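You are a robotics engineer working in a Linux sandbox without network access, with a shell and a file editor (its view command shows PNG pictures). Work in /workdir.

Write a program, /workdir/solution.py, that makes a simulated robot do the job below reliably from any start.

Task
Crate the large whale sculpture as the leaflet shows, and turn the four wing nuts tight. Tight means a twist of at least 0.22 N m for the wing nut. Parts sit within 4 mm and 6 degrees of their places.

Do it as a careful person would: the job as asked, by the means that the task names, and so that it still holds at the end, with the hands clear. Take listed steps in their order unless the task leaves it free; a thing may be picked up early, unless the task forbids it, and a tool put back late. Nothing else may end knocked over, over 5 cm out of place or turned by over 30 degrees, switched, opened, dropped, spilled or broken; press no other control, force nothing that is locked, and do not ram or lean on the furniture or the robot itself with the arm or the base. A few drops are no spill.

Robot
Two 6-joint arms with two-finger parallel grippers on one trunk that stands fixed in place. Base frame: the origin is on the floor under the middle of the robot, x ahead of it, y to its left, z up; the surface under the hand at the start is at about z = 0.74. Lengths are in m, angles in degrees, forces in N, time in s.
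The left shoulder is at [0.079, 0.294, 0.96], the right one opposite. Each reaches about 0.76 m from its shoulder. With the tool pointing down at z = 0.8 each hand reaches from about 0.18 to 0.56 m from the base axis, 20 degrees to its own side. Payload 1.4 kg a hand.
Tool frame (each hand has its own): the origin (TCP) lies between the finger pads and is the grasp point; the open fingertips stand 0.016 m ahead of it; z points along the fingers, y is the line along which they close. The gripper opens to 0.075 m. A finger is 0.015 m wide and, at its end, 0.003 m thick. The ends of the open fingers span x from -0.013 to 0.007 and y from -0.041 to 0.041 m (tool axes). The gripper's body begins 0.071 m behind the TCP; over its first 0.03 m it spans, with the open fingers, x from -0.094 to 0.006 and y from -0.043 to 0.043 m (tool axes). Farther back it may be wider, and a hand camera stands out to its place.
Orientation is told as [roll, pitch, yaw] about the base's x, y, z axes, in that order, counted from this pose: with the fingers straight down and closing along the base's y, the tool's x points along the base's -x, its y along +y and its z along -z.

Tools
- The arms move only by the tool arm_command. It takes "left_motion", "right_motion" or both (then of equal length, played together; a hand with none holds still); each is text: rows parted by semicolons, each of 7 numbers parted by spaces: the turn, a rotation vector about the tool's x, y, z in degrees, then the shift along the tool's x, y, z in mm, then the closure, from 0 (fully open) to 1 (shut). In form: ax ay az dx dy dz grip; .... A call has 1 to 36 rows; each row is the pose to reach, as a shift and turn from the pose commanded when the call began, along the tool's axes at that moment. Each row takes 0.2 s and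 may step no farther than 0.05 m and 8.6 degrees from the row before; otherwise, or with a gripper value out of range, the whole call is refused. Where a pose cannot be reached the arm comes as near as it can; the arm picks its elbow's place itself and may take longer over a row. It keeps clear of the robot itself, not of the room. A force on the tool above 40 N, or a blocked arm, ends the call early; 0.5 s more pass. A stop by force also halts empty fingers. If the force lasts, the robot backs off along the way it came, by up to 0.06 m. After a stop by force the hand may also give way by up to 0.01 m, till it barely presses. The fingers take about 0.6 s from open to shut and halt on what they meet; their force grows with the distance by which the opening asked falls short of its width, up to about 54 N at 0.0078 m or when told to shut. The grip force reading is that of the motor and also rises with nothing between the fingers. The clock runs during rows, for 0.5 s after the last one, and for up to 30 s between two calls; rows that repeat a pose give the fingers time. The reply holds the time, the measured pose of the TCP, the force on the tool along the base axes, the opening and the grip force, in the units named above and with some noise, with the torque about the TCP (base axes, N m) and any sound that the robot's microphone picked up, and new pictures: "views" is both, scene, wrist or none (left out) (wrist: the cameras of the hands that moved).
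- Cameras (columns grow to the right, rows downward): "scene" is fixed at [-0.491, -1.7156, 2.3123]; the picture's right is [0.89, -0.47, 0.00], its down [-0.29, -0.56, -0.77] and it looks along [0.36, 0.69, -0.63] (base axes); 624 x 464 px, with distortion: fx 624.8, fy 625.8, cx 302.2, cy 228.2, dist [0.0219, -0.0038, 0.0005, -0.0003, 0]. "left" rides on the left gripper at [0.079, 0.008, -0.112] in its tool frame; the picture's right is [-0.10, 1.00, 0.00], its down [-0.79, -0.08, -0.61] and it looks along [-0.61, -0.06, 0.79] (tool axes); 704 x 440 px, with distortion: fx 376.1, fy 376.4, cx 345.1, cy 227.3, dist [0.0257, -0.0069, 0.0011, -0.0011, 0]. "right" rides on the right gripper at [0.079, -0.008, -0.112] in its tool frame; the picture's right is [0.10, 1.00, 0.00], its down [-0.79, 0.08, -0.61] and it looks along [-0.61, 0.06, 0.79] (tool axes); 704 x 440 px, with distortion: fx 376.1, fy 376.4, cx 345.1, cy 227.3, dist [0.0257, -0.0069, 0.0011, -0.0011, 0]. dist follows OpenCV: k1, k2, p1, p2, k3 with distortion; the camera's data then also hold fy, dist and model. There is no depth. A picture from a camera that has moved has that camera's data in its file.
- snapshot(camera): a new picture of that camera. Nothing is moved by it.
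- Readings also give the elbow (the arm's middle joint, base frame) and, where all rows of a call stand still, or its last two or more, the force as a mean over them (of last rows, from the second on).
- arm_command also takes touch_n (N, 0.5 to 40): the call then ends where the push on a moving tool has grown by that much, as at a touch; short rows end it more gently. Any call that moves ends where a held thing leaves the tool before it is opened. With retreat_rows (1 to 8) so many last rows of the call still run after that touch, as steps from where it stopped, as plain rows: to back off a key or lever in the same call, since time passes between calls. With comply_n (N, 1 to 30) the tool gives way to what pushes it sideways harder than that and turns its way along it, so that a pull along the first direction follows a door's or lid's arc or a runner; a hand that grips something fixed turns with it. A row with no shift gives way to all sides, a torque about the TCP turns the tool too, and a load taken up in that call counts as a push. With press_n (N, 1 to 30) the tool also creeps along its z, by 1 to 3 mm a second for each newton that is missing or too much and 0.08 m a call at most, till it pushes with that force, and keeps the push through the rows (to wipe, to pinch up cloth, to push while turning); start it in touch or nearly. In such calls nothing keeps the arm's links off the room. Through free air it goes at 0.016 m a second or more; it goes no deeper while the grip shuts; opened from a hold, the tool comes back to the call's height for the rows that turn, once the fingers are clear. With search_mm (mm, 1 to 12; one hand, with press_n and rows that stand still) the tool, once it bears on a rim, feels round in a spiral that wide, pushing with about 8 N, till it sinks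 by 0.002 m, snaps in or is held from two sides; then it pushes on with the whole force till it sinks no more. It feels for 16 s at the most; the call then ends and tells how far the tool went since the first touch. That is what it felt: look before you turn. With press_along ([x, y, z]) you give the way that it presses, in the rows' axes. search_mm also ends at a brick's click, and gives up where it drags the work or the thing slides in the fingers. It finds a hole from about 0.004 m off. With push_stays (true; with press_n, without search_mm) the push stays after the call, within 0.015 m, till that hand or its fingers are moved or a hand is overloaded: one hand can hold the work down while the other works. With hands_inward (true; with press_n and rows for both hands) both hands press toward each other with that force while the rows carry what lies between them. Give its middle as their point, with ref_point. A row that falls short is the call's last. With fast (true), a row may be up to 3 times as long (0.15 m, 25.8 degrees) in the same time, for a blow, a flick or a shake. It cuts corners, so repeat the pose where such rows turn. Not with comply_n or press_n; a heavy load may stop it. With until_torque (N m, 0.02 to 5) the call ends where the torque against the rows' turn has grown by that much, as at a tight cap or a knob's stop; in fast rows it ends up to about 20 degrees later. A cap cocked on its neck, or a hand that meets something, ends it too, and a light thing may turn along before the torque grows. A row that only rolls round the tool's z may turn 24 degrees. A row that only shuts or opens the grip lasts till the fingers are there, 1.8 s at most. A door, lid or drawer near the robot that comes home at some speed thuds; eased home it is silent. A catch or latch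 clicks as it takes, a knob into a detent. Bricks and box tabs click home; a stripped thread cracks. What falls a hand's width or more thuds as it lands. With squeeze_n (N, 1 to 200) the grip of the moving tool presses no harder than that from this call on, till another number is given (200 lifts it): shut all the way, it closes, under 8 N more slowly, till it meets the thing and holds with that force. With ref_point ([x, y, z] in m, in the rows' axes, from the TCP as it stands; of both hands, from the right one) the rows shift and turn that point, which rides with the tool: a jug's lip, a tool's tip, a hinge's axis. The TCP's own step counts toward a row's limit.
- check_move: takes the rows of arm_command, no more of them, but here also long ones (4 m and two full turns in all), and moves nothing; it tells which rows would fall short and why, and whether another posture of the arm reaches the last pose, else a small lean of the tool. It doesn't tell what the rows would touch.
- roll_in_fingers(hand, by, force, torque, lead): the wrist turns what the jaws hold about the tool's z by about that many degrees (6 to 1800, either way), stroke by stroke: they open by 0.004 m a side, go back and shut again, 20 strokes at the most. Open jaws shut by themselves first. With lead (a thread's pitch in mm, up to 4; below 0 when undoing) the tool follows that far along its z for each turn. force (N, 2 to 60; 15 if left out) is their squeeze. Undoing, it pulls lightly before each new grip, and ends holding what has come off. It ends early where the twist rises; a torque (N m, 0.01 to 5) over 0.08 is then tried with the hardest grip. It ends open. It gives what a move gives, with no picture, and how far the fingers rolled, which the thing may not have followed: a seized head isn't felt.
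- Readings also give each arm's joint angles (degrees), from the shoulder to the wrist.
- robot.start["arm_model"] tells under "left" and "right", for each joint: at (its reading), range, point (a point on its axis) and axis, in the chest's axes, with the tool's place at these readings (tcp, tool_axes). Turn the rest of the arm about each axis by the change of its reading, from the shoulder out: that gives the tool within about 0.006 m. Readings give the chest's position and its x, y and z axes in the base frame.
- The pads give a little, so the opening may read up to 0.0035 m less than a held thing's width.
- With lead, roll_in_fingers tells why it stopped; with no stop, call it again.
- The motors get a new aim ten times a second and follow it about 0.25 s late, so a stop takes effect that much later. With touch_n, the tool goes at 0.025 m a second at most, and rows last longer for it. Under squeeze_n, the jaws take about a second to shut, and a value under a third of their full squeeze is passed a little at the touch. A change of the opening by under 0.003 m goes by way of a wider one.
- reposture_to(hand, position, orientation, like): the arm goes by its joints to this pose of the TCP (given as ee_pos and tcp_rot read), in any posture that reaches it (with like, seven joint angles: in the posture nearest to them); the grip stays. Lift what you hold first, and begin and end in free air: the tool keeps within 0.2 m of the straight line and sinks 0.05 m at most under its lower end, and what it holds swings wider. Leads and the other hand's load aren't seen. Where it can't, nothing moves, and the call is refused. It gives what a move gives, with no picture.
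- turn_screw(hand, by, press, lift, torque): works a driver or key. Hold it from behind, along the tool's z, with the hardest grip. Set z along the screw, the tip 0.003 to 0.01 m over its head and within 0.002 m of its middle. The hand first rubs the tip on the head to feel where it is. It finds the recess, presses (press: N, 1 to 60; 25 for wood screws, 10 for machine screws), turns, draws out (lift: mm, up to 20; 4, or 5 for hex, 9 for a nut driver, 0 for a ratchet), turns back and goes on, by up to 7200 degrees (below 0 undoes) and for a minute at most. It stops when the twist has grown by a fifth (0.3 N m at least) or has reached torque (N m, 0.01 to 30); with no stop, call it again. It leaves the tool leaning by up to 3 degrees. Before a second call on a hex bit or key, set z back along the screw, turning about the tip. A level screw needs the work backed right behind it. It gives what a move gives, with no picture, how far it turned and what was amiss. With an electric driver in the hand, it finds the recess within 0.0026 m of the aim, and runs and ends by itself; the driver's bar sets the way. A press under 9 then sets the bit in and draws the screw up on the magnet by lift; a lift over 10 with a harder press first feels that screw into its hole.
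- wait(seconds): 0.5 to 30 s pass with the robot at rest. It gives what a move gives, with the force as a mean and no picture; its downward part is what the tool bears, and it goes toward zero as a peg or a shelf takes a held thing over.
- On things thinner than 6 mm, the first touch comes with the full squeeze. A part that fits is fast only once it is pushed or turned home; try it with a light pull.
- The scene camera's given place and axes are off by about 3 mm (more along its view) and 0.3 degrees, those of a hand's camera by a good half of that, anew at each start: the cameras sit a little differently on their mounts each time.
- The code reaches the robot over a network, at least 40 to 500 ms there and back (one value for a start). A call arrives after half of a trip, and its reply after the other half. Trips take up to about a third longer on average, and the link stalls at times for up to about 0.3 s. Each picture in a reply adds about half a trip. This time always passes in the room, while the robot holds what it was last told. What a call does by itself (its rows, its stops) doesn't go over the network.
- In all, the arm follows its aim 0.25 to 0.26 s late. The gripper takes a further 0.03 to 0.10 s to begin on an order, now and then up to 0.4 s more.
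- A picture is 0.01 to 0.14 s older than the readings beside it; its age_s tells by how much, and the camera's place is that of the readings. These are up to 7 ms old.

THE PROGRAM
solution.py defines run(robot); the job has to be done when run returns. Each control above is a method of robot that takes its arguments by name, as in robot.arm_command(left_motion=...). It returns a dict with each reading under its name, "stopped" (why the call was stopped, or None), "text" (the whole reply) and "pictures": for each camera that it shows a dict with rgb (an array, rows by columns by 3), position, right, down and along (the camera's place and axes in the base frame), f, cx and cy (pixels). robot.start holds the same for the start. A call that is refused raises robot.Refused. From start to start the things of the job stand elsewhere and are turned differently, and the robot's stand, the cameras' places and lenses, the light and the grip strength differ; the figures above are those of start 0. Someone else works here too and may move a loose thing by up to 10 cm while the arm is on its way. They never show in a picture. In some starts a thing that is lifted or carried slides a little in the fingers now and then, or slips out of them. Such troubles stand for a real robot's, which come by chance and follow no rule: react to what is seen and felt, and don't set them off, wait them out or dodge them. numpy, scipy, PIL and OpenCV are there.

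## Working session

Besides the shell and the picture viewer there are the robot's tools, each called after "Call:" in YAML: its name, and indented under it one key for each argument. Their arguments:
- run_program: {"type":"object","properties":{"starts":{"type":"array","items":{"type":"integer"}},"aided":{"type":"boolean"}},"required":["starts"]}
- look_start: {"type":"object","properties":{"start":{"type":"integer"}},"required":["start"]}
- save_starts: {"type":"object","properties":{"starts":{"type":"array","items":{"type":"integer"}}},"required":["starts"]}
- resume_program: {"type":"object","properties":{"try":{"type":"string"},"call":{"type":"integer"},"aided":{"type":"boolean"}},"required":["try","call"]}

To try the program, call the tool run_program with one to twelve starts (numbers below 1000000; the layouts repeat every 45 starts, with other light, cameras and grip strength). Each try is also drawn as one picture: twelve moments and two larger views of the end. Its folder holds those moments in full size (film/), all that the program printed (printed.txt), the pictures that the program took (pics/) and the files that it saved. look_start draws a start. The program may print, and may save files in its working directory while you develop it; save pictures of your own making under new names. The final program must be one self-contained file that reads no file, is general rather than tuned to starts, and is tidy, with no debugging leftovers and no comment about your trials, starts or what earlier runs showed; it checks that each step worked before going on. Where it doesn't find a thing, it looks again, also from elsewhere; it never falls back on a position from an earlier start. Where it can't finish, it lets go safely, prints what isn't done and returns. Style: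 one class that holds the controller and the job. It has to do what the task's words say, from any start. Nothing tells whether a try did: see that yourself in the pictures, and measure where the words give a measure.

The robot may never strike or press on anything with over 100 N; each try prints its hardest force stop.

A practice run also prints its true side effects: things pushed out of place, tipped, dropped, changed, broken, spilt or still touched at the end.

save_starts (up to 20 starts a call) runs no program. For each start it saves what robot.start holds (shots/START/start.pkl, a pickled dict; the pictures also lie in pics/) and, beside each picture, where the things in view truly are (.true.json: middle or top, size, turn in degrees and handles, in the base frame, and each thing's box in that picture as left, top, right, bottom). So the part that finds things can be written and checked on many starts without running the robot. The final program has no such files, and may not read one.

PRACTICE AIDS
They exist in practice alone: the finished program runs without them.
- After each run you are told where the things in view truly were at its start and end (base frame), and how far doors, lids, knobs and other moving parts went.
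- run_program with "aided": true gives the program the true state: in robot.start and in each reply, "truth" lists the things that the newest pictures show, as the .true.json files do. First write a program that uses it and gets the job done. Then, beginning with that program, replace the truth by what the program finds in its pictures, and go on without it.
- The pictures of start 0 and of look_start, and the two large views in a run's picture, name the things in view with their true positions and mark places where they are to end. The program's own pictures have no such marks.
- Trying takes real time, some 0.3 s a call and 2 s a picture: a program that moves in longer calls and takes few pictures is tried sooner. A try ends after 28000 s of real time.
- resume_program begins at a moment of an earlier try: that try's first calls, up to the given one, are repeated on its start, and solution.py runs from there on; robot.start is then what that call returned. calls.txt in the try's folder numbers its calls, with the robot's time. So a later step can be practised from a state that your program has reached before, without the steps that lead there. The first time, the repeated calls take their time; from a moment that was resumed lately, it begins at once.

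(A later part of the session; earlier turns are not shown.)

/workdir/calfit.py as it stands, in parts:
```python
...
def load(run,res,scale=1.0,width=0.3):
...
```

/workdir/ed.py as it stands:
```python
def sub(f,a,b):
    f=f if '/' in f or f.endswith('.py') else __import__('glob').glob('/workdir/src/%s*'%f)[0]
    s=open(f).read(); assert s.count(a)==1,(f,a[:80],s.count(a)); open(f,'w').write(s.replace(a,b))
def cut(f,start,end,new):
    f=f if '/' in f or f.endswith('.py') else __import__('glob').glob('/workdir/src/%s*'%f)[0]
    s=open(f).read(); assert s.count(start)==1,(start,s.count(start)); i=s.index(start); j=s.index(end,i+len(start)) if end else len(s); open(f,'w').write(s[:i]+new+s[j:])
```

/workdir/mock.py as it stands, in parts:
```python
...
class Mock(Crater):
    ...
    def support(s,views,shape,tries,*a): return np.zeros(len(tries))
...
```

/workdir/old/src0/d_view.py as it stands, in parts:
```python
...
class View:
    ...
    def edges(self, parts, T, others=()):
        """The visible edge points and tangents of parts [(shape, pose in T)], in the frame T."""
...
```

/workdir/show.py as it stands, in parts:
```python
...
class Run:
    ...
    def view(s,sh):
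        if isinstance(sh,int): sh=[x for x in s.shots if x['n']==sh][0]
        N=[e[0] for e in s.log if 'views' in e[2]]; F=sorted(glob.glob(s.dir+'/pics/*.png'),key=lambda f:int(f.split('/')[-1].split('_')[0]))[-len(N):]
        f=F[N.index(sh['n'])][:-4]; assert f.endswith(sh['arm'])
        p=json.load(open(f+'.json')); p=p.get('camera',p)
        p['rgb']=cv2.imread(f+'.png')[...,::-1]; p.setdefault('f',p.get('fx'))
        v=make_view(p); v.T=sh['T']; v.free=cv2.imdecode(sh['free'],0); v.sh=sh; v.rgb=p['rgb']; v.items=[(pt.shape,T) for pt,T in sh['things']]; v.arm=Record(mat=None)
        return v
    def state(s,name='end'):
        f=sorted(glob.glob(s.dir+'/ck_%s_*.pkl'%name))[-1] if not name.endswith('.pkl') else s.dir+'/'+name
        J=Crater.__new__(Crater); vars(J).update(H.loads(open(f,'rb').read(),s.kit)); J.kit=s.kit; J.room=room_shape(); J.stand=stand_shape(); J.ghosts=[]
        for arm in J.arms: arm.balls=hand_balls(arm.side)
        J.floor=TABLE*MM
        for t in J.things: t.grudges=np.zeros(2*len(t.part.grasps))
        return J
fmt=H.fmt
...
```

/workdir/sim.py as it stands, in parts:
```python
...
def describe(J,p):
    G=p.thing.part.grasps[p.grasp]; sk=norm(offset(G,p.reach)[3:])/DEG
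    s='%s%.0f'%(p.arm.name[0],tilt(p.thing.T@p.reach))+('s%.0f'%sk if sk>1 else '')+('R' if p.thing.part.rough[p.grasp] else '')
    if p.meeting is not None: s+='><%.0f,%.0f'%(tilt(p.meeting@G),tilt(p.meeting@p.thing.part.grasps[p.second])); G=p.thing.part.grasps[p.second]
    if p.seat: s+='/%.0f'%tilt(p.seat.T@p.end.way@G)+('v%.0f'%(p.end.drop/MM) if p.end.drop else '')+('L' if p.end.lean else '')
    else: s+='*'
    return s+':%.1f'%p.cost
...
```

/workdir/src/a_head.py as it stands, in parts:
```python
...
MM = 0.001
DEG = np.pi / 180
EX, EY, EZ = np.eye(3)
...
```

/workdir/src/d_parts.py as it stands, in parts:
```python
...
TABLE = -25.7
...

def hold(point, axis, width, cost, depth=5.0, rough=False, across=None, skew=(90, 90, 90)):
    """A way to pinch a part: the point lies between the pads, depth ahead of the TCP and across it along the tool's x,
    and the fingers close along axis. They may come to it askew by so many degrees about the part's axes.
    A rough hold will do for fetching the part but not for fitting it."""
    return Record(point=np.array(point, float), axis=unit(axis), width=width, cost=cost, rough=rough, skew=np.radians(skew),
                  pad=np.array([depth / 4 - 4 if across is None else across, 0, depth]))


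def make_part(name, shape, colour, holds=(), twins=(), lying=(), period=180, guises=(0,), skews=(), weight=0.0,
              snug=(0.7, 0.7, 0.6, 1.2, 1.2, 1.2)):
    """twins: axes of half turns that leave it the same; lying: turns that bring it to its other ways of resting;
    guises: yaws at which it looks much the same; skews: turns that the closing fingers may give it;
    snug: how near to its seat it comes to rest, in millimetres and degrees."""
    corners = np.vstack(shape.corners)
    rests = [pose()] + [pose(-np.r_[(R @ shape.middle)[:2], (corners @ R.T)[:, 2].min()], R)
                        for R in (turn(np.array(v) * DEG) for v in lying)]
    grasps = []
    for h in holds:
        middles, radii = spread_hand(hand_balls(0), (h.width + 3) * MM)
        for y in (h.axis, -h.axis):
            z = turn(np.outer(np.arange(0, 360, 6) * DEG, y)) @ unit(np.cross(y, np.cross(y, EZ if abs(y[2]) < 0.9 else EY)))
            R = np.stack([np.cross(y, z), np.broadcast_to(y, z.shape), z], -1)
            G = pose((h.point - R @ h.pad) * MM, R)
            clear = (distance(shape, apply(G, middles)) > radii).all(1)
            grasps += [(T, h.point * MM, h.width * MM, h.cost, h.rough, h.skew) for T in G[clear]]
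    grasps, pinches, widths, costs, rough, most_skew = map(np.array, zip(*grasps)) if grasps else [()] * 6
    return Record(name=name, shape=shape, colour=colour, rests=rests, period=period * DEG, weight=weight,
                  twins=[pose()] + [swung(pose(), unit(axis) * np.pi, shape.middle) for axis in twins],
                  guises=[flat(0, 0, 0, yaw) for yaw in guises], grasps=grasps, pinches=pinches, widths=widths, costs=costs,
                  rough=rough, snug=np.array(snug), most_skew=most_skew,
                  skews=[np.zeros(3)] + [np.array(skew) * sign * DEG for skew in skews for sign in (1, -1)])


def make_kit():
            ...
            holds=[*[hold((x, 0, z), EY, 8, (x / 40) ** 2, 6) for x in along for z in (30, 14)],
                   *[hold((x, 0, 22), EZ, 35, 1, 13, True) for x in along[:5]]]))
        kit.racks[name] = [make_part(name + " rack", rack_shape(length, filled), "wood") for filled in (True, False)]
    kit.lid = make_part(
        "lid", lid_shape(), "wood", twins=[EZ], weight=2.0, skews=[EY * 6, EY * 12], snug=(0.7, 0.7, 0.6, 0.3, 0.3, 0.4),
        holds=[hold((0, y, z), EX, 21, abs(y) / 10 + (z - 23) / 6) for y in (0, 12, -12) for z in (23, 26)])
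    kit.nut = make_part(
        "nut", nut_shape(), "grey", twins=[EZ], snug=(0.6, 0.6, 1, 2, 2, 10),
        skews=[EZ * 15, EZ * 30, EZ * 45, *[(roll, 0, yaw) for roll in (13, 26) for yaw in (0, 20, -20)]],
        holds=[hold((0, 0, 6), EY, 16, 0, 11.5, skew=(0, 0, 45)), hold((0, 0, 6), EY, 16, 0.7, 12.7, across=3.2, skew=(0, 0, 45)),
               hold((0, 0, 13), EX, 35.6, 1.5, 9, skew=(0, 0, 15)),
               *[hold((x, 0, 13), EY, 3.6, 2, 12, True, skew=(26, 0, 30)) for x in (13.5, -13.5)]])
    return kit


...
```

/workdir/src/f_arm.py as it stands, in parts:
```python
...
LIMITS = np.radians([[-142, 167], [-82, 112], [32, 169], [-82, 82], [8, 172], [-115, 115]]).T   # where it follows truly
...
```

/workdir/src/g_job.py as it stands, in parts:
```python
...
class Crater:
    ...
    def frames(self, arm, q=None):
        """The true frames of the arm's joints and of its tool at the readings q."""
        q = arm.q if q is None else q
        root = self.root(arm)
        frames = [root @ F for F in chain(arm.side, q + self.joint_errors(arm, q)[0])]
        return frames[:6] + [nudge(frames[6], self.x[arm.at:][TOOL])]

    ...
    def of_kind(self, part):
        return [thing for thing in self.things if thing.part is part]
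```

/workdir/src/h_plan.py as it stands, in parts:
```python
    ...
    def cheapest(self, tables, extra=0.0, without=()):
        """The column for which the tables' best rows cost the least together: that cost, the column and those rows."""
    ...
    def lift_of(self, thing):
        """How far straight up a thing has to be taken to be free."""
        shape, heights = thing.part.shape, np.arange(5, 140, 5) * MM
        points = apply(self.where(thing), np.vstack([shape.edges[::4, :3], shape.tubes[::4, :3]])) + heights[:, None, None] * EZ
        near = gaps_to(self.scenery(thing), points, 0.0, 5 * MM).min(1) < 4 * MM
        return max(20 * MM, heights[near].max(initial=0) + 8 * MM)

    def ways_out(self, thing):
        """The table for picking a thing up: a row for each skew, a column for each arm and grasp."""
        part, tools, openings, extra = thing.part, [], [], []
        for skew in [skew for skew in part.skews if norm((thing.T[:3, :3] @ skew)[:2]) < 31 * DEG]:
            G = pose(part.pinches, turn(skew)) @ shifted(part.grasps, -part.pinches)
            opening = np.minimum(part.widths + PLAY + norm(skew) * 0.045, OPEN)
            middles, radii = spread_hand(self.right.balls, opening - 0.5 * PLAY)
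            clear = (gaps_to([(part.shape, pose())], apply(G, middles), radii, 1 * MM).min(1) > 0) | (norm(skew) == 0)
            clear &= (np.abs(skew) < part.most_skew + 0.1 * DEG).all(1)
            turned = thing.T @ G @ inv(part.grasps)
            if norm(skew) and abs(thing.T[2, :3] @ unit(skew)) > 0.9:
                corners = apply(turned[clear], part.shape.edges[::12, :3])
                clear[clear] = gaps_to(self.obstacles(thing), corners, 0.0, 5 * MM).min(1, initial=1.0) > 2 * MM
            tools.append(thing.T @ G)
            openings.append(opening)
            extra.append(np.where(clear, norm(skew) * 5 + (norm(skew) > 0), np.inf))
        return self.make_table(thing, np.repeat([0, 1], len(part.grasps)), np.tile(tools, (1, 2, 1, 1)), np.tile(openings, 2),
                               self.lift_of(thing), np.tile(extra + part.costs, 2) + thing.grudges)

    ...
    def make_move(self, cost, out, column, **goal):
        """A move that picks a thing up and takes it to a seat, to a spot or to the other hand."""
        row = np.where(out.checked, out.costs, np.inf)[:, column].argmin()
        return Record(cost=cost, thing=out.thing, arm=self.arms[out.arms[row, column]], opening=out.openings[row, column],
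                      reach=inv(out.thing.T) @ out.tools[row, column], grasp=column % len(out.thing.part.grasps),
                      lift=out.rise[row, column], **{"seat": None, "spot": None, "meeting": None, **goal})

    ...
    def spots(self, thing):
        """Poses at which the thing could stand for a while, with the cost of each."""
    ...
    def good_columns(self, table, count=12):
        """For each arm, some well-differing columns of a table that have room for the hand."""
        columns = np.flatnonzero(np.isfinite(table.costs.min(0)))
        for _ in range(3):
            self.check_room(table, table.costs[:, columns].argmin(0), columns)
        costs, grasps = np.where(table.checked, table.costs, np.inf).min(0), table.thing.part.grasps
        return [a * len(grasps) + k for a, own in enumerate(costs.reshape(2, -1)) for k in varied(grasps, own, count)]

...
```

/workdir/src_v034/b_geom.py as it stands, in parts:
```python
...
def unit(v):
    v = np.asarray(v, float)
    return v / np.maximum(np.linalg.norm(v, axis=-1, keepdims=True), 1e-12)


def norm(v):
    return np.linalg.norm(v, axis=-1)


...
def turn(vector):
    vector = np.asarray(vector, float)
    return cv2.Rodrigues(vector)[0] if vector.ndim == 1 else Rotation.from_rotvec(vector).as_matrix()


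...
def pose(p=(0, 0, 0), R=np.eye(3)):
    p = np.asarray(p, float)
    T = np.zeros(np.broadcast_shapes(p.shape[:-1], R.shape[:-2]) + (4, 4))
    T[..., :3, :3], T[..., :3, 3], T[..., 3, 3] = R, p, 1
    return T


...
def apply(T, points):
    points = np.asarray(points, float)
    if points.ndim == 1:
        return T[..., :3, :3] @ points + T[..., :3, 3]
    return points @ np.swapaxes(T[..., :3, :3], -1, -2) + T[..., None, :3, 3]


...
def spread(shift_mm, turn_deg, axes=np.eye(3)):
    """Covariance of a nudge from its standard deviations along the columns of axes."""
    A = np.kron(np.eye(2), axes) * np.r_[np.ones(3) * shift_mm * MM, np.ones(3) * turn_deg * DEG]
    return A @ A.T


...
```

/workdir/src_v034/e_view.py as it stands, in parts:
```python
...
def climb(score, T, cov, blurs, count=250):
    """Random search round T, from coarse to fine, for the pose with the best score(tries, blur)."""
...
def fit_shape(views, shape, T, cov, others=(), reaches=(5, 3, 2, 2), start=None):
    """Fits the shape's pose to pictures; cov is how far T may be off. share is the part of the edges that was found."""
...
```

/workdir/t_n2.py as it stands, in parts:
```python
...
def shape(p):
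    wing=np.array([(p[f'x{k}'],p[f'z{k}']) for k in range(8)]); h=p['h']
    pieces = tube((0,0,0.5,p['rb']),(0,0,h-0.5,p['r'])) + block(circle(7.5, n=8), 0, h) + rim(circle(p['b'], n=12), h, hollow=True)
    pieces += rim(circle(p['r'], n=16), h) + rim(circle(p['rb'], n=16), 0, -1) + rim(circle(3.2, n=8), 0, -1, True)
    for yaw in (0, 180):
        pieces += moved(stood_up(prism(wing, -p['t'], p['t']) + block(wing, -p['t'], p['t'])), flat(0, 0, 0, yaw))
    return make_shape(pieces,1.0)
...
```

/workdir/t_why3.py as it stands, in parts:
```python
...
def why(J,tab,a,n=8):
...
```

```bash
cd /workdir && cat > q.py <<'E'
from t_why3 import *
for name in ('036_start94','036_start96'):
    J=Run(name).state('survey')
    for t in J.of_kind(J.kit.nut):
        if t.T[0,3]>0.15:
            print(name,fmt(t.T),'shoulders',[ (norm((J.frames(a)[0][:3,3]-t.T[:3,3])[:2])/MM).round() for a in J.arms], J.frames(J.right)[0][:3,3]/MM)
            why(J,J.ways_out(t),1,5)
            for o in J.things:
                if o is not t and norm(o.T[:3,3]-t.T[:3,3])<0.2: print('     near',o.part.name,fmt(o.T))
J=Run('039_start106').state('end'); t=J.of_kind(J.kit.whale)[0]; print(fmt(t.T),J.bench,J.frames(J.left)[0][:3,3]/MM)
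out=J.ways_out(t); why(J,out,0,6); print(J.cheapest([out]), len(J.good_columns(out)), len(J.spots(t)[0]))
for o in J.things: print('  ',o.part.name,fmt(o.T),end=';')
print(LIMITS/DEG)
E
python q.py
```

```text
036_start94 (207.2 -2.7 -26.0|-0.0 0.0 122.9) shoulders [np.float64(754.0), np.float64(709.0)] [-462.35 -234.75  196.47]
right feasible 108 of 9158
  tilt 58 row 13 pinch [ 0.  0. 13.] w 36 z [ 0.71  0.46 -0.53] y [-0.54  0.84 -0.  ] room 5 j3 gaps none/base/rest [ -8. -17. -18.] cost inf
  tilt 59 row 7 pinch [ 0.  0. 13.] w 36 z [ 0.72  0.47 -0.51] y [-0.54  0.84 -0.  ] room 8 j3 gaps none/base/rest [-11. -18. -18.] cost inf
  tilt 61 row 8 pinch [ 0.  0. 13.] w 36 z [ 0.73  0.48 -0.48] y [-0.54  0.84 -0.  ] room 12 j3 gaps none/base/rest [-16. -21. -19.] cost inf
  tilt 60 row 0 pinch [ 0.  0. 13.] w 36 z [ 0.73  0.47 -0.5 ] y [-0.54  0.84 -0.  ] room 10 j3 gaps none/base/rest [-13. -21. -18.] cost inf
  tilt 60 row 4 pinch [ 0.  0. 13.] w 36 z [ 0.87  0.04 -0.5 ] y [-0.05  1.    0.  ] room 8 j3 gaps none/base/rest [-13. -21. -21.] cost inf
     near post (185.0 90.6 -25.8|0.1 -0.1 25.1)
     near post (167.7 -53.6 -25.8|0.0 0.1 -78.9)
     near cradle (129.9 -139.0 -25.4|-0.1 -0.0 75.9)
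036_start96 (201.4 -47.6 -26.3|-0.1 0.0 77.4) shoulders [np.float64(747.0), np.float64(709.0)] [-467.71 -281.89  193.11]
right feasible 142 of 9158
  tilt 54 row 6 pinch [-13.5   0.   13. ] w 4 z [ 0.68  0.43 -0.59] y [-0.54  0.84 -0.  ] room 3 j3 gaps none/base/rest [ 5. -8. -5.] cost inf
  tilt 60 row 6 pinch [-13.5   0.   13. ] w 4 z [ 0.73  0.46 -0.5 ] y [-0.54  0.84 -0.  ] room 18 j3 gaps none/base/rest [-11. -15. -11.] cost inf
  tilt 63 row 10 pinch [-13.5   0.   13. ] w 4 z [ 0.57  0.69 -0.45] y [-0.82  0.53 -0.22] room 10 j3 gaps none/base/rest [-15. -15. -15.] cost inf
  tilt 52 row 16 pinch [-13.5   0.   13. ] w 4 z [ 0.65  0.44 -0.62] y [-0.75  0.51 -0.43] room 7 j3 gaps none/base/rest [ -3. -13. -18.] cost 6.6
  tilt 63 row 10 pinch [0. 0. 6.] w 16 z [ 0.57  0.69 -0.45] y [-0.82  0.53 -0.22] room 4 j3 gaps none/base/rest [-18. -18. -18.] cost inf
     near post (127.9 -34.6 -25.1|0.2 0.1 117.3)
     near cradle (153.0 -131.4 -25.5|-0.1 0.0 129.1)
     near cradle (184.6 63.4 -25.9|-0.1 0.1 89.1)
(193.9 362.7 -25.1|-0.3 0.2 76.3) [[-0.22 -0.6 ]
 [ 0.27  0.58]] [-500.86  359.19  193.32]
left feasible 60 of 2685
  tilt 46 row 0 pinch [-26.   0.  21.] w 25 z [ 0.7  -0.17 -0.69] y [-0.67  0.16 -0.72] room 3 j3 gaps none/base/rest [2. 2. 2.] cost 4.2
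  tilt 46 row 0 pinch [-26.   0.  21.] w 25 z [ 0.72 -0.07 -0.69] y [-0.67  0.16 -0.72] room 12 j3 gaps none/base/rest [2. 2. 2.] cost 3.3
  tilt 47 row 0 pinch [-26.   0.  21.] w 25 z [ 0.67 -0.27 -0.69] y [ 0.67 -0.16  0.72] room 17 j6 gaps none/base/rest [2. 2. 2.] cost 3.2
  tilt 47 row 0 pinch [-26.   0.  21.] w 25 z [ 0.73  0.03 -0.68] y [-0.67  0.16 -0.72] room 18 j3 gaps none/base/rest [1. 1. 1.] cost 3.2
  tilt 47 row 0 pinch [-26.   0.  21.] w 25 z [ 0.64 -0.37 -0.68] y [ 0.67 -0.16  0.72] room 15 j6 gaps none/base/rest [1. 1. 1.] cost 3.2
  tilt 49 row 0 pinch [-26.   0.  21.] w 25 z [ 0.74  0.14 -0.66] y [-0.67  0.16 -0.72] room 21 j3 gaps none/base/rest [1. 1. 1.] cost 3.2
(np.float64(4.312968945318022), np.int64(536), [np.int64(0)]) 2 2206
   base (0.0 0.0 0.0|0.0 0.0 0.0);   long rack (-70.2 242.7 -26.3|-0.1 -0.2 2.5);   short rack (-45.4 445.6 -26.3|0.3 -0.4 22.4);   lid (-27.5 -416.4 -25.3|0.2 0.1 153.5);   whale (193.9 362.7 -25.1|-0.3 0.2 76.3);   post (-126.3 90.4 -25.6|-0.1 -0.1 87.0);   post (-161.2 -218.8 -25.6|0.2 -0.2 -127.1);   post (198.7 -94.5 -25.5|0.0 -0.2 -2.1);   post (-131.9 -117.1 -25.5|-0.0 0.0 46.1);   cradle (0.2 21.9 -4.4|-0.1 0.2 -0.3);   cradle (-0.2 -64.2 -4.5|0.1 -0.1 0.2);   nut (-172.9 24.2 -26.0|-0.1 -0.0 107.1);   nut (-124.3 -41.3 -26.0|-0.0 -0.0 -7.0);   nut (-105.2 -219.8 -25.9|-0.1 0.0 60.4);   nut (155.9 45.0 -25.9|-0.0 -0.0 36.6);   long slat (-68.7 191.3 -20.2|-0.1 -0.2 2.5);   long slat (-69.5 225.7 -20.3|-0.1 -0.2 2.5);   long slat (-70.9 259.7 -20.4|-0.1 -0.2 2.5);   long slat (-72.4 293.6 -20.4|-0.1 -0.2 2.5);   short slat (-26.0 398.4 -20.5|0.3 -0.4 22.4);   short slat (-39.0 429.8 -20.3|0.3 -0.4 22.4);   short slat (-51.9 461.3 -20.2|0.3 -0.4 22.4);   short slat (-64.9 492.7 -20.0|0.3 -0.4 22.4);[[-142.  -82.   32.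  -82.    8. -115.]
 [ 167.  112.  169.   82.  172.  115.]]
```

View /workdir/runs/039_start106/film.png

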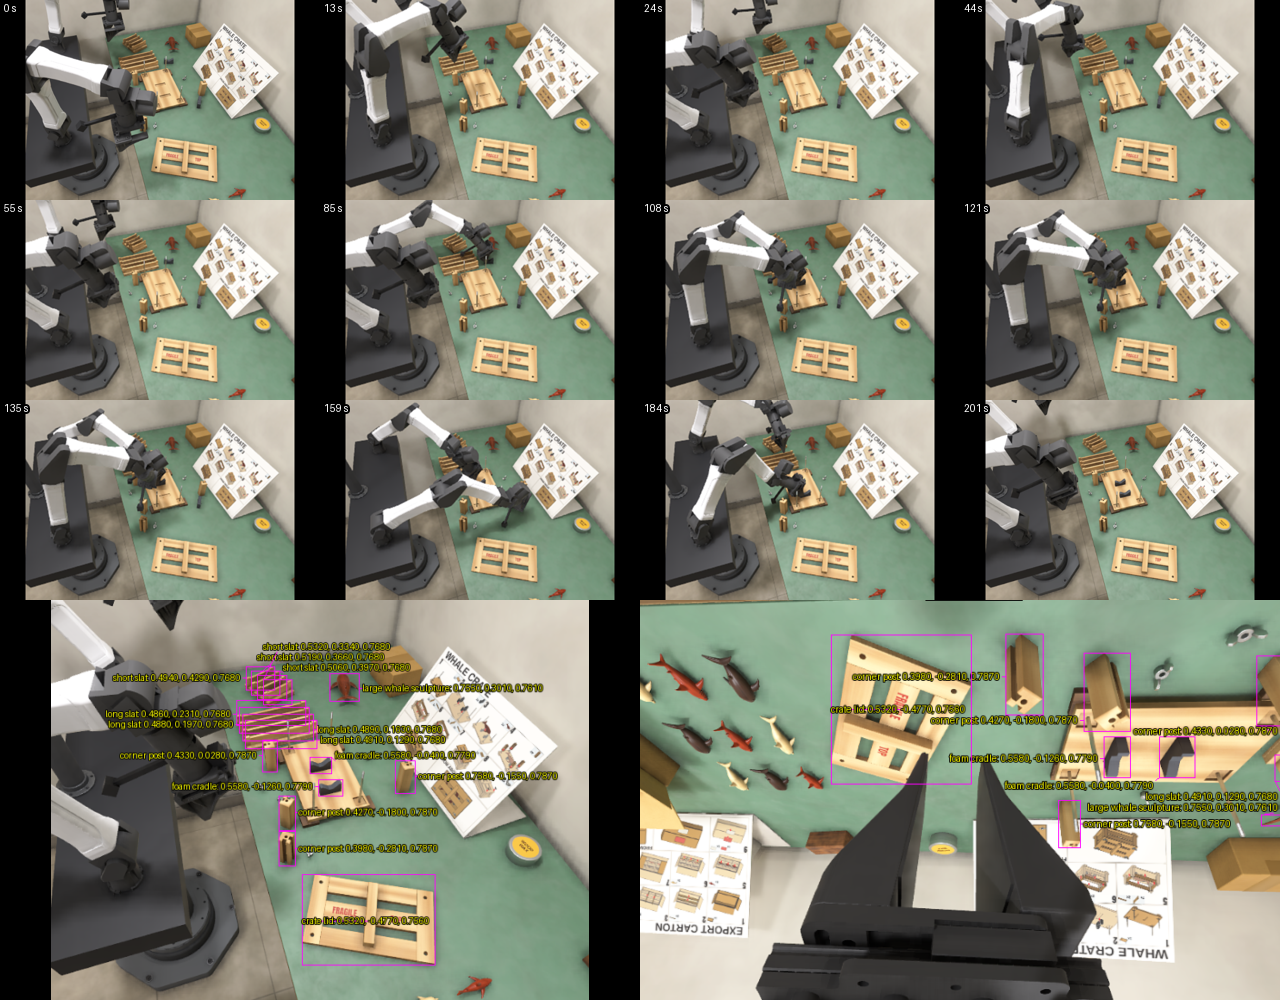

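```bash
cd /workdir && cp -r src src_v039 && python - <<'E'
from ed import *
sub('d_','''def hold(point, axis, width, cost, depth=5.0, rough=False, across=None, skew=(90, 90, 90)):
    """A way to pinch a part: the point lies between the pads, depth ahead of the TCP and across it along the tool's x,
    and the fingers close along axis. They may come to it askew by so many degrees about the part's axes.
    A rough hold will do for fetching the part but not for fitting it."""
    return Record(point=np.array(point, float), axis=unit(axis), width=width, cost=cost, rough=rough, skew=np.radians(skew),
                  pad=np.array([depth / 4 - 4 if across is None else across, 0, depth]))''',
'''def hold(point, axis, width, cost, depth=5.0, rough=False, across=None, skew=(90, 90, 90), span=45):
    """A way to pinch a part: the point lies between the pads, depth ahead of the TCP and across it along the tool's x,
    and the fingers close along axis. They may come to it askew by so many degrees about the part's axes, and then open
    wider by span for each radian. A rough hold will do for fetching the part but not for fitting it."""
    return Record(point=np.array(point, float), axis=unit(axis), width=width, cost=cost, rough=rough, skew=np.radians(skew),
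                  span=span, pad=np.array([depth / 4 - 4 if across is None else across, 0, depth]))''')
sub('d_','''h.cost, h.rough, h.skew) for T in G[clear]]
    grasps, pinches, widths, costs, rough, most_skew = map(np.array, zip(*grasps)) if grasps else [()] * 6''','''h.cost, h.rough, h.skew, h.span * MM) for T in G[clear]]
    grasps, pinches, widths, costs, rough, most_skew, spans = map(np.array, zip(*grasps)) if grasps else [()] * 7''')
sub('d_','most_skew=most_skew,','most_skew=most_skew, spans=spans,')
sub('d_','''*[(roll, 0, yaw) for roll in (13, 26) for yaw in (0, 20, -20)]],''','''*[(roll, 0, yaw) for roll in (15, 30, 42) for yaw in (0, 20, -20, 40, -40)]],''')
sub('d_','''*[hold((x, 0, 13), EY, 3.6, 2, 12, True, skew=(26, 0, 30)) for x in (13.5, -13.5)]])''','''*[hold((14.5 * s, 0, 13.5), EY, 3.6, 2, 12, True, skew=(42, 0, 40), span=5) for s in (1, -1)],
               *[hold((13 * s, 0, 12), (-0.75 * s, 0, 0.66), 11, 6, 13, True, skew=(0, 0, 20), span=0) for s in (1, -1)]])''')
sub('h_','norm(skew) * 0.045','norm(skew) * part.spans')
sub('h_','''        for skew in [skew for skew in part.skews if norm((thing.T[:3, :3] @ skew)[:2]) < 31 * DEG]:''','''        for skew in [skew for skew in part.skews if norm((thing.T[:3, :3] @ skew)[:2]) < (44 if part is self.kit.nut else 31) * DEG]:''')
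E
cat > q.py <<'E'
from t_why3 import *
for name in sys.argv[1:]:
    J=Run(name).state('survey')
    for t in J.of_kind(J.kit.nut):
        if t.T[0,3]>0.15:
            loose=[o for o in J.things if len(o.part.grasps) and o is not t]
            s=''; t0=time.time()
            for yaw in range(0,180,15):
                t.T=pose(t.T[:3,3],turn(EZ*yaw*DEG)); out=J.ways_out(t); c,col,rows=J.cheapest([out],0,loose)
                if np.isfinite(c):
                    m=J.make_move(c,out,col); s+=' %d:%s w%.0f'%(yaw,H.describe(m),t.part.widths[m.grasp]/MM)
                else: s+=' %d:-'%yaw
            print(name,fmt(t.T),'%.1fs'%((time.time()-t0)/12),s)
E
python q.py 036_start94 036_start96 039_start106
```

```text
036_start94 (207.2 -2.7 -26.0|0.0 0.0 165.0) 0.1s  0:r42R*:7.8 w11 15:r42R*:8.3 w11 30:r41R*:7.7 w11 45:r42R*:7.6 w11 60:r50s30R*:7.1 w4 75:r50s42R*:8.2 w4 90:r47s42R*:8.7 w4 105:r51s47R*:9.2 w4 120:r50s58R*:10.4 w4 135:r50s42R*:8.3 w4 150:r50s30R*:8.2 w4 165:r50s30R*:7.5 w4
036_start96 (201.4 -47.6 -26.3|0.0 0.0 165.0) 0.1s  0:r40s58R*:9.6 w4 15:r42s15R*:10.3 w11 30:r42R*:8.0 w11 45:r48s47R*:9.3 w4 60:r48s47R*:8.4 w4 75:r50s42R*:9.1 w4 90:- 105:- 120:- 135:r53s42R*:8.4 w4 150:r50s30R*:8.3 w4 165:-
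039_start106 (155.9 45.0 -25.9|0.0 0.0 165.0) 0.1s  0:- 15:- 30:- 45:- 60:r54s47R*:9.6 w4 75:- 90:- 105:- 120:- 135:- 150:- 165:-
```

```bash
cd /workdir && cat > q2.py <<'E'
from t_why3 import *
J=Run('039_start106').state('survey'); t=[t for t in J.of_kind(J.kit.nut) if t.T[0,3]>0.15][0]
print([(norm((J.frames(a)[0][:3,3]-t.T[:3,3])[:2])/MM).round() for a in J.arms],J.lift_of(t))
for a in (0,1): why(J,J.ways_out(t),a,6)
J=Run('036_start96').state('survey'); t=[t for t in J.of_kind(J.kit.nut) if t.T[0,3]>0.15][0]
t.T=pose(t.T[:3,3],turn(EZ*105*DEG)); why(J,J.ways_out(t),1,6)
J=Run('036_start90').state('survey')
print([fmt(t.T) for t in J.of_kind(J.kit.post)])
import pickle; T=pickle.load(open('tmp/lying.pkl','rb')); print(fmt(T))
t=[t for t in J.of_kind(J.kit.post) if t.lost or t.T[2,2]<0.5][0]; t.T=T
for a in (0,1): why(J,J.ways_out(t),a,6)
print([(norm((J.frames(a)[0][:3,3]-apply(t.T,t.part.shape.middle))[:2])/MM).round() for a in J.arms],J.lift_of(t))
for o in J.things:
    if o is not t and norm(o.T[:3,3]-t.T[:3,3])<0.25: print('     near',o.part.name,fmt(o.T))
E
python q2.py
```

```text
[np.float64(731.0), np.float64(726.0)] 0.02
left feasible 384 of 23976
  tilt 63 row 14 pinch [-13.   0.  12.] w 11 z [ 0.58 -0.67 -0.46] y [0.7  0.12 0.7 ] room 13 j3 gaps none/base/rest [ -2. -13.  -5.] cost inf
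  tilt 66 row 29 pinch [-13.   0.  12.] w 11 z [ 0.6  -0.69 -0.4 ] y [0.75 0.31 0.58] room 14 j3 gaps none/base/rest [ -6. -15.  -7.] cost inf
  tilt 68 row 2 pinch [-13.   0.  12.] w 11 z [ 0.63 -0.68 -0.38] y [0.7  0.28 0.66] room 19 j3 gaps none/base/rest [ -4. -17.  -7.] cost inf
  tilt 62 row 29 pinch [-13.   0.  12.] w 11 z [ 0.63 -0.62 -0.47] y [0.75 0.31 0.58] room 11 j3 gaps none/base/rest [ -1. -17.  -1.] cost inf
  tilt 60 row 4 pinch [-13.   0.  12.] w 11 z [ 0.52 -0.69 -0.5 ] y [0.75 0.09 0.66] room 5 j3 gaps none/base/rest [ -1. -18.  -7.] cost inf
  tilt 66 row 14 pinch [-13.   0.  12.] w 11 z [ 0.53 -0.74 -0.4 ] y [0.7  0.12 0.7 ] room 14 j3 gaps none/base/rest [ -2. -18. -13.] cost inf
right feasible 522 of 23976
  tilt 53 row 3 pinch [-13.   0.  12.] w 11 z [ 0.75  0.26 -0.61] y [0.3  0.69 0.66] room 3 j3 gaps none/base/rest [-1. -1. -1.] cost inf
  tilt 54 row 14 pinch [-13.   0.  12.] w 11 z [ 0.48  0.66 -0.59] y [-0.7  -0.12 -0.7 ] room 3 j3 gaps none/base/rest [-1. -1. -1.] cost inf
  tilt 51 row 14 pinch [-13.   0.  12.] w 11 z [ 0.53  0.57 -0.62] y [-0.7  -0.12 -0.7 ] room 4 j3 gaps none/base/rest [-0. -1. -0.] cost inf
  tilt 59 row 36 pinch [-14.5   0.   13.5] w 4 z [ 0.48  0.71 -0.52] y [-0.79  0.08 -0.61] room 4 j3 gaps none/base/rest [ 1. -1.  1.] cost 9.3
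  tilt 54 row 32 pinch [-14.5   0.   13.5] w 4 z [ 0.75  0.3  -0.59] y [-0.66  0.37 -0.66] room 4 j3 gaps none/base/rest [ 1. -1.  1.] cost 8.3
  tilt 50 row 23 pinch [-13.   0.  12.] w 11 z [ 0.74  0.2  -0.64] y [0.46 0.54 0.7 ] room 3 j3 gaps none/base/rest [-0. -2. -0.] cost inf
right feasible 622 of 23976
  tilt 63 row 24 pinch [-14.5   0.   13.5] w 4 z [ 0.62  0.64 -0.46] y [-0.78  0.43 -0.46] room 16 j3 gaps none/base/rest [ -4.  -7. -10.] cost inf
  tilt 53 row 11 pinch [-13.   0.  12.] w 11 z [ 0.77  0.24 -0.6 ] y [0.23 0.76 0.6 ] room 8 j3 gaps none/base/rest [ -1. -10.  -5.] cost inf
  tilt 51 row 32 pinch [-14.5   0.   13.5] w 4 z [ 0.77 -0.08 -0.63] y [0.58 0.48 0.66] room 5 j3 gaps none/base/rest [  1.  -6. -13.] cost 8.0
  tilt 53 row 15 pinch [-13.   0.  12.] w 11 z [ 0.8  -0.06 -0.6 ] y [0.48 0.66 0.57] room 7 j3 gaps none/base/rest [ -1.  -5. -13.] cost inf
  tilt 56 row 4 pinch [-13.   0.  12.] w 11 z [ 0.77  0.3  -0.56] y [0.19 0.73 0.66] room 13 j3 gaps none/base/rest [ -1. -14. -11.] cost inf
  tilt 70 row 30 pinch [14.5  0.  13.5] w 4 z [ 0.44  0.83 -0.34] y [-0.75  0.12 -0.66] room 10 j3 gaps none/base/rest [-10. -10. -14.] cost inf
['(-124.8 -29.9 -24.3|-0.1 0.0 -14.2)', '(138.1 -198.7 -25.5|0.0 -0.1 43.7)', '(-99.7 -253.2 -25.8|0.2 -0.0 -165.0)', '(-0.0 -0.0 -1000.0|0.0 0.0 0.0)']
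(-185.5 -119.0 -11.9|5.1 84.7 -8.6)
left feasible 1735 of 18512
  tilt 15 row 10 pinch [ 0.  0. 88.] w 28 z [-0.17 -0.19 -0.97] y [ 0.56 -0.83  0.06] room 6 j3 gaps none/base/rest [-1. -1. -1.] cost inf
  tilt 25 row 8 pinch [ 0.  0. 65.] w 28 z [-0.39 -0.18 -0.9 ] y [ 0.33 -0.94  0.04] room 4 j3 gaps none/base/rest [-2. -3. -2.] cost inf
  tilt 7 row 6 pinch [0. 0. 7.] w 28 z [-0.12 -0.02 -0.99] y [-0.02  1.   -0.02] room 11 j3 gaps none/base/rest [-5. -5. -5.] cost inf
  tilt 15 row 10 pinch [ 0.  0. 83.] w 28 z [-0.17 -0.19 -0.97] y [ 0.56 -0.83  0.06] room 9 j3 gaps none/base/rest [-6. -6. -6.] cost inf
  tilt 38 row 10 pinch [ 0.  0. 65.] w 28 z [-0.48 -0.39 -0.78] y [ 0.56 -0.83  0.06] room 29 j3 gaps none/base/rest [ 3. -7. -0.] cost inf
  tilt 37 row 8 pinch [ 0.   0.  47.5] w 28 z [-0.56 -0.23 -0.79] y [ 0.33 -0.94  0.04] room 7 j3 gaps none/base/rest [-3. -8. -3.] cost inf
right feasible 3113 of 18512
  tilt 27 row 3 pinch [ 0.  0. 88.] w 28 z [-0.13  0.44 -0.89] y [0.18 0.89 0.41] room 32 j3 gaps none/base/rest [-1. -2. -1.] cost 4.7
  tilt 25 row 5 pinch [ 0.   0.  47.5] w 28 z [-0.36  0.23 -0.91] y [0.48 0.88 0.03] room 34 j3 gaps none/base/rest [-2. -2. -2.] cost inf
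  tilt 30 row 3 pinch [ 0.  0. 88.] w 28 z [-0.23  0.45 -0.87] y [0.18 0.89 0.41] room 38 j3 gaps none/base/rest [ 4. -3.  1.] cost 4.7
  tilt 34 row 3 pinch [ 0.  0. 88.] w 28 z [-0.33  0.45 -0.83] y [0.18 0.89 0.41] room 36 j4 gaps none/base/rest [ 4. -4.  4.] cost 4.7
  tilt 25 row 5 pinch [ 0.  0. 30.] w 28 z [-0.36  0.23 -0.91] y [0.48 0.88 0.03] room 30 j3 gaps none/base/rest [-4. -4. -4.] cost inf
  tilt 26 row 7 pinch [ 0.  0. 88.] w 28 z [-0.26  0.35 -0.9 ] y [0.73 0.69 0.06] room 37 j3 gaps none/base/rest [14. -4. -3.] cost inf
[np.float64(517.0), np.float64(184.0)] 0.02
     near base (0.0 0.0 0.0|0.0 0.0 0.0)
     near post (-124.8 -29.9 -24.3|-0.1 0.0 -14.2)
     near post (-99.7 -253.2 -25.8|0.2 -0.0 -165.0)
     near nut (-176.8 73.1 -25.5|-0.1 -0.1 143.5)
     near nut (-122.9 -85.2 -25.8|-0.0 -0.0 112.4)
```

```bash
cd /workdir && grep -l "left the tool" runs/*/trace.txt; cat > q2.py <<'E'
from show import *
kit=make_kit()
def stable(P,com):
    h=ConvexHull(P); E=h.equations; res={}
    rng=np.random.default_rng(0)
    for d in unit(rng.standard_normal((600,3))):
        for step in (0.2,0.1,0.05,0.02,0.01,0.004):
            for _ in range(25):
                c=unit(d+step*rng.standard_normal((30,3))); c[0]=d
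                d=c[((P-com)@c.T).max(0).argmin()]
        k=tuple((d*6).round()); res.setdefault(k,[]).append(d)
    for k,v in sorted(res.items(),key=lambda kv:-len(kv[1])):
        d=unit(np.mean(v,0)); ax=np.cross(d,-EZ); ang=np.arccos(-d[2]); print(len(v),d,(unit(ax+1e-9)*ang/DEG).round(),'h %.1f'%(((P-com)@d).max()/MM))
s=kit.nut.shape; P=np.vstack([*s.corners,s.edges[:,:3]]); stable(P,np.array([0,0,7.0])*MM); print()
s=kit.whale.shape; P=np.vstack(s.corners); stable(P,np.array([24,0,20])*MM)
R=Run('039_start112'); J=R.state()
views=[R.view(n) for n in (506,516,520,530)]
cam=views[1].T; print(fmt(cam))
nut=R.kit.nut; rng=np.random.default_rng(0)
ray=cam[:3,:3]@unit([*((np.array([(972-774)/0.55,(441-242)/0.55])-views[1].c)/views[1].f),1]); p=cam[:3,3]+ray*((TABLE+8)*MM-cam[2,3])/ray[2]; print(p/MM)
Rs=Rotation.random(60000,random_state=1).as_matrix(); T=pose(p+rng.standard_normal((60000,3))*(2e-3,2e-3,0)-Rs@(0,0,0.009),Rs)
sc=J.support(views[1:3],nut.shape,T,2)
for k in np.argsort(-sc)[:8]:
    S=climb(lambda t,b:J.support(views[1:3],nut.shape,t,b),T[k],spread(1.5,8),(2,1))[0]
    F=[fit_shape([v],nut.shape,S,spread(2,5),(),(3,2,2)) for v in views[1:3]]
    print(fmt(F[0].T),-F[0].T[2,:3],['%.2f/%.0f'%(f.share,f.seen) for f in F])
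E
python q2.py
```

```text
runs/039_start111/trace.txt
runs/039_start112/trace.txt
217 [-0.    0.85  0.52] [-122.   -0.    0.] h 7.5
193 [-0.   -0.85  0.52] [122.  -0.   0.] h 7.5
152 [-0.  0. -1.] [-0. -0.  0.] h 7.0
22 [-0.    1.    0.01] [-91.  -0.   0.] h 7.7
16 [-0.   -1.    0.01] [91. -0.  0.] h 7.7

343 [-0.04  0.    1.  ] [  -0. -177.    0.] h 18.1
257 [-0.01  0.   -1.  ] [-0. -1.  0.] h 18.2
(-59.8 -170.6 185.0|161.6 -1.6 38.6)
[  51.4  -285.37  -17.7 ]
(43.2 -285.1 -13.1|-142.7 54.8 -85.7) [0.82 0.35 0.46] ['0.00/0', '0.11/26']
(47.9 -280.3 -24.1|-11.2 31.1 59.1) [ 0.52  0.17 -0.84] ['0.00/0', '0.10/37']
(46.9 -287.4 -18.9|-77.0 1.9 -52.4) [ 0.03  0.97 -0.22] ['0.00/0', '0.12/21']
(45.8 -285.6 -13.6|-131.3 28.7 -70.1) [0.48 0.66 0.58] ['0.00/0', '0.11/25']
(42.5 -285.3 -11.3|-143.0 34.2 -90.9) [0.56 0.5  0.66] ['0.00/0', '0.08/23']
(48.8 -287.0 -19.4|75.8 -2.1 132.6) [-0.04 -0.97 -0.24] ['0.00/0', '0.11/24']
(46.5 -288.9 -20.3|-75.2 2.3 -53.5) [ 0.04  0.97 -0.26] ['0.00/0', '0.11/17']
(41.3 -284.5 -12.8|-143.7 33.6 -86.7) [0.55 0.49 0.67] ['0.00/0', '0.10/23']
```

```bash
cd /workdir && sed -i 's#np.array(\[(972-774)/0.55,(441-242)/0.55\])#np.array([344.,78])#; /^s=kit/d' q2.py && python q2.py
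```

```text
(-59.8 -170.6 185.0|161.6 -1.6 38.6)
[ -62.96 -158.46  -17.7 ]
(-71.9 -164.5 -19.9|91.7 -11.1 133.3) [-0.19 -0.98  0.03] ['0.99/63', '0.90/47']
(-71.7 -164.6 -18.6|88.8 -13.1 133.5) [-0.23 -0.97 -0.02] ['0.98/67', '0.92/49']
(-71.8 -164.3 -20.2|88.4 0.7 132.7) [ 0.01 -1.   -0.03] ['0.98/63', '0.86/50']
(-71.7 -164.5 -19.3|-88.9 13.2 -46.5) [ 0.23  0.97 -0.02] ['0.98/63', '0.93/47']
(-71.3 -164.3 -20.9|85.5 1.0 134.1) [ 0.02 -1.   -0.08] ['0.96/63', '0.85/50']
(-72.0 -164.3 -21.1|-90.3 11.0 -46.9) [0.19 0.98 0.01] ['0.98/63', '0.91/47']
(-71.8 -164.3 -20.8|-88.1 -1.8 -47.4) [-0.03  1.   -0.03] ['0.99/63', '0.83/50']
(-71.8 -164.5 -19.3|88.7 -25.2 134.2) [-0.43 -0.9  -0.02] ['0.76/81', '0.92/49']
```

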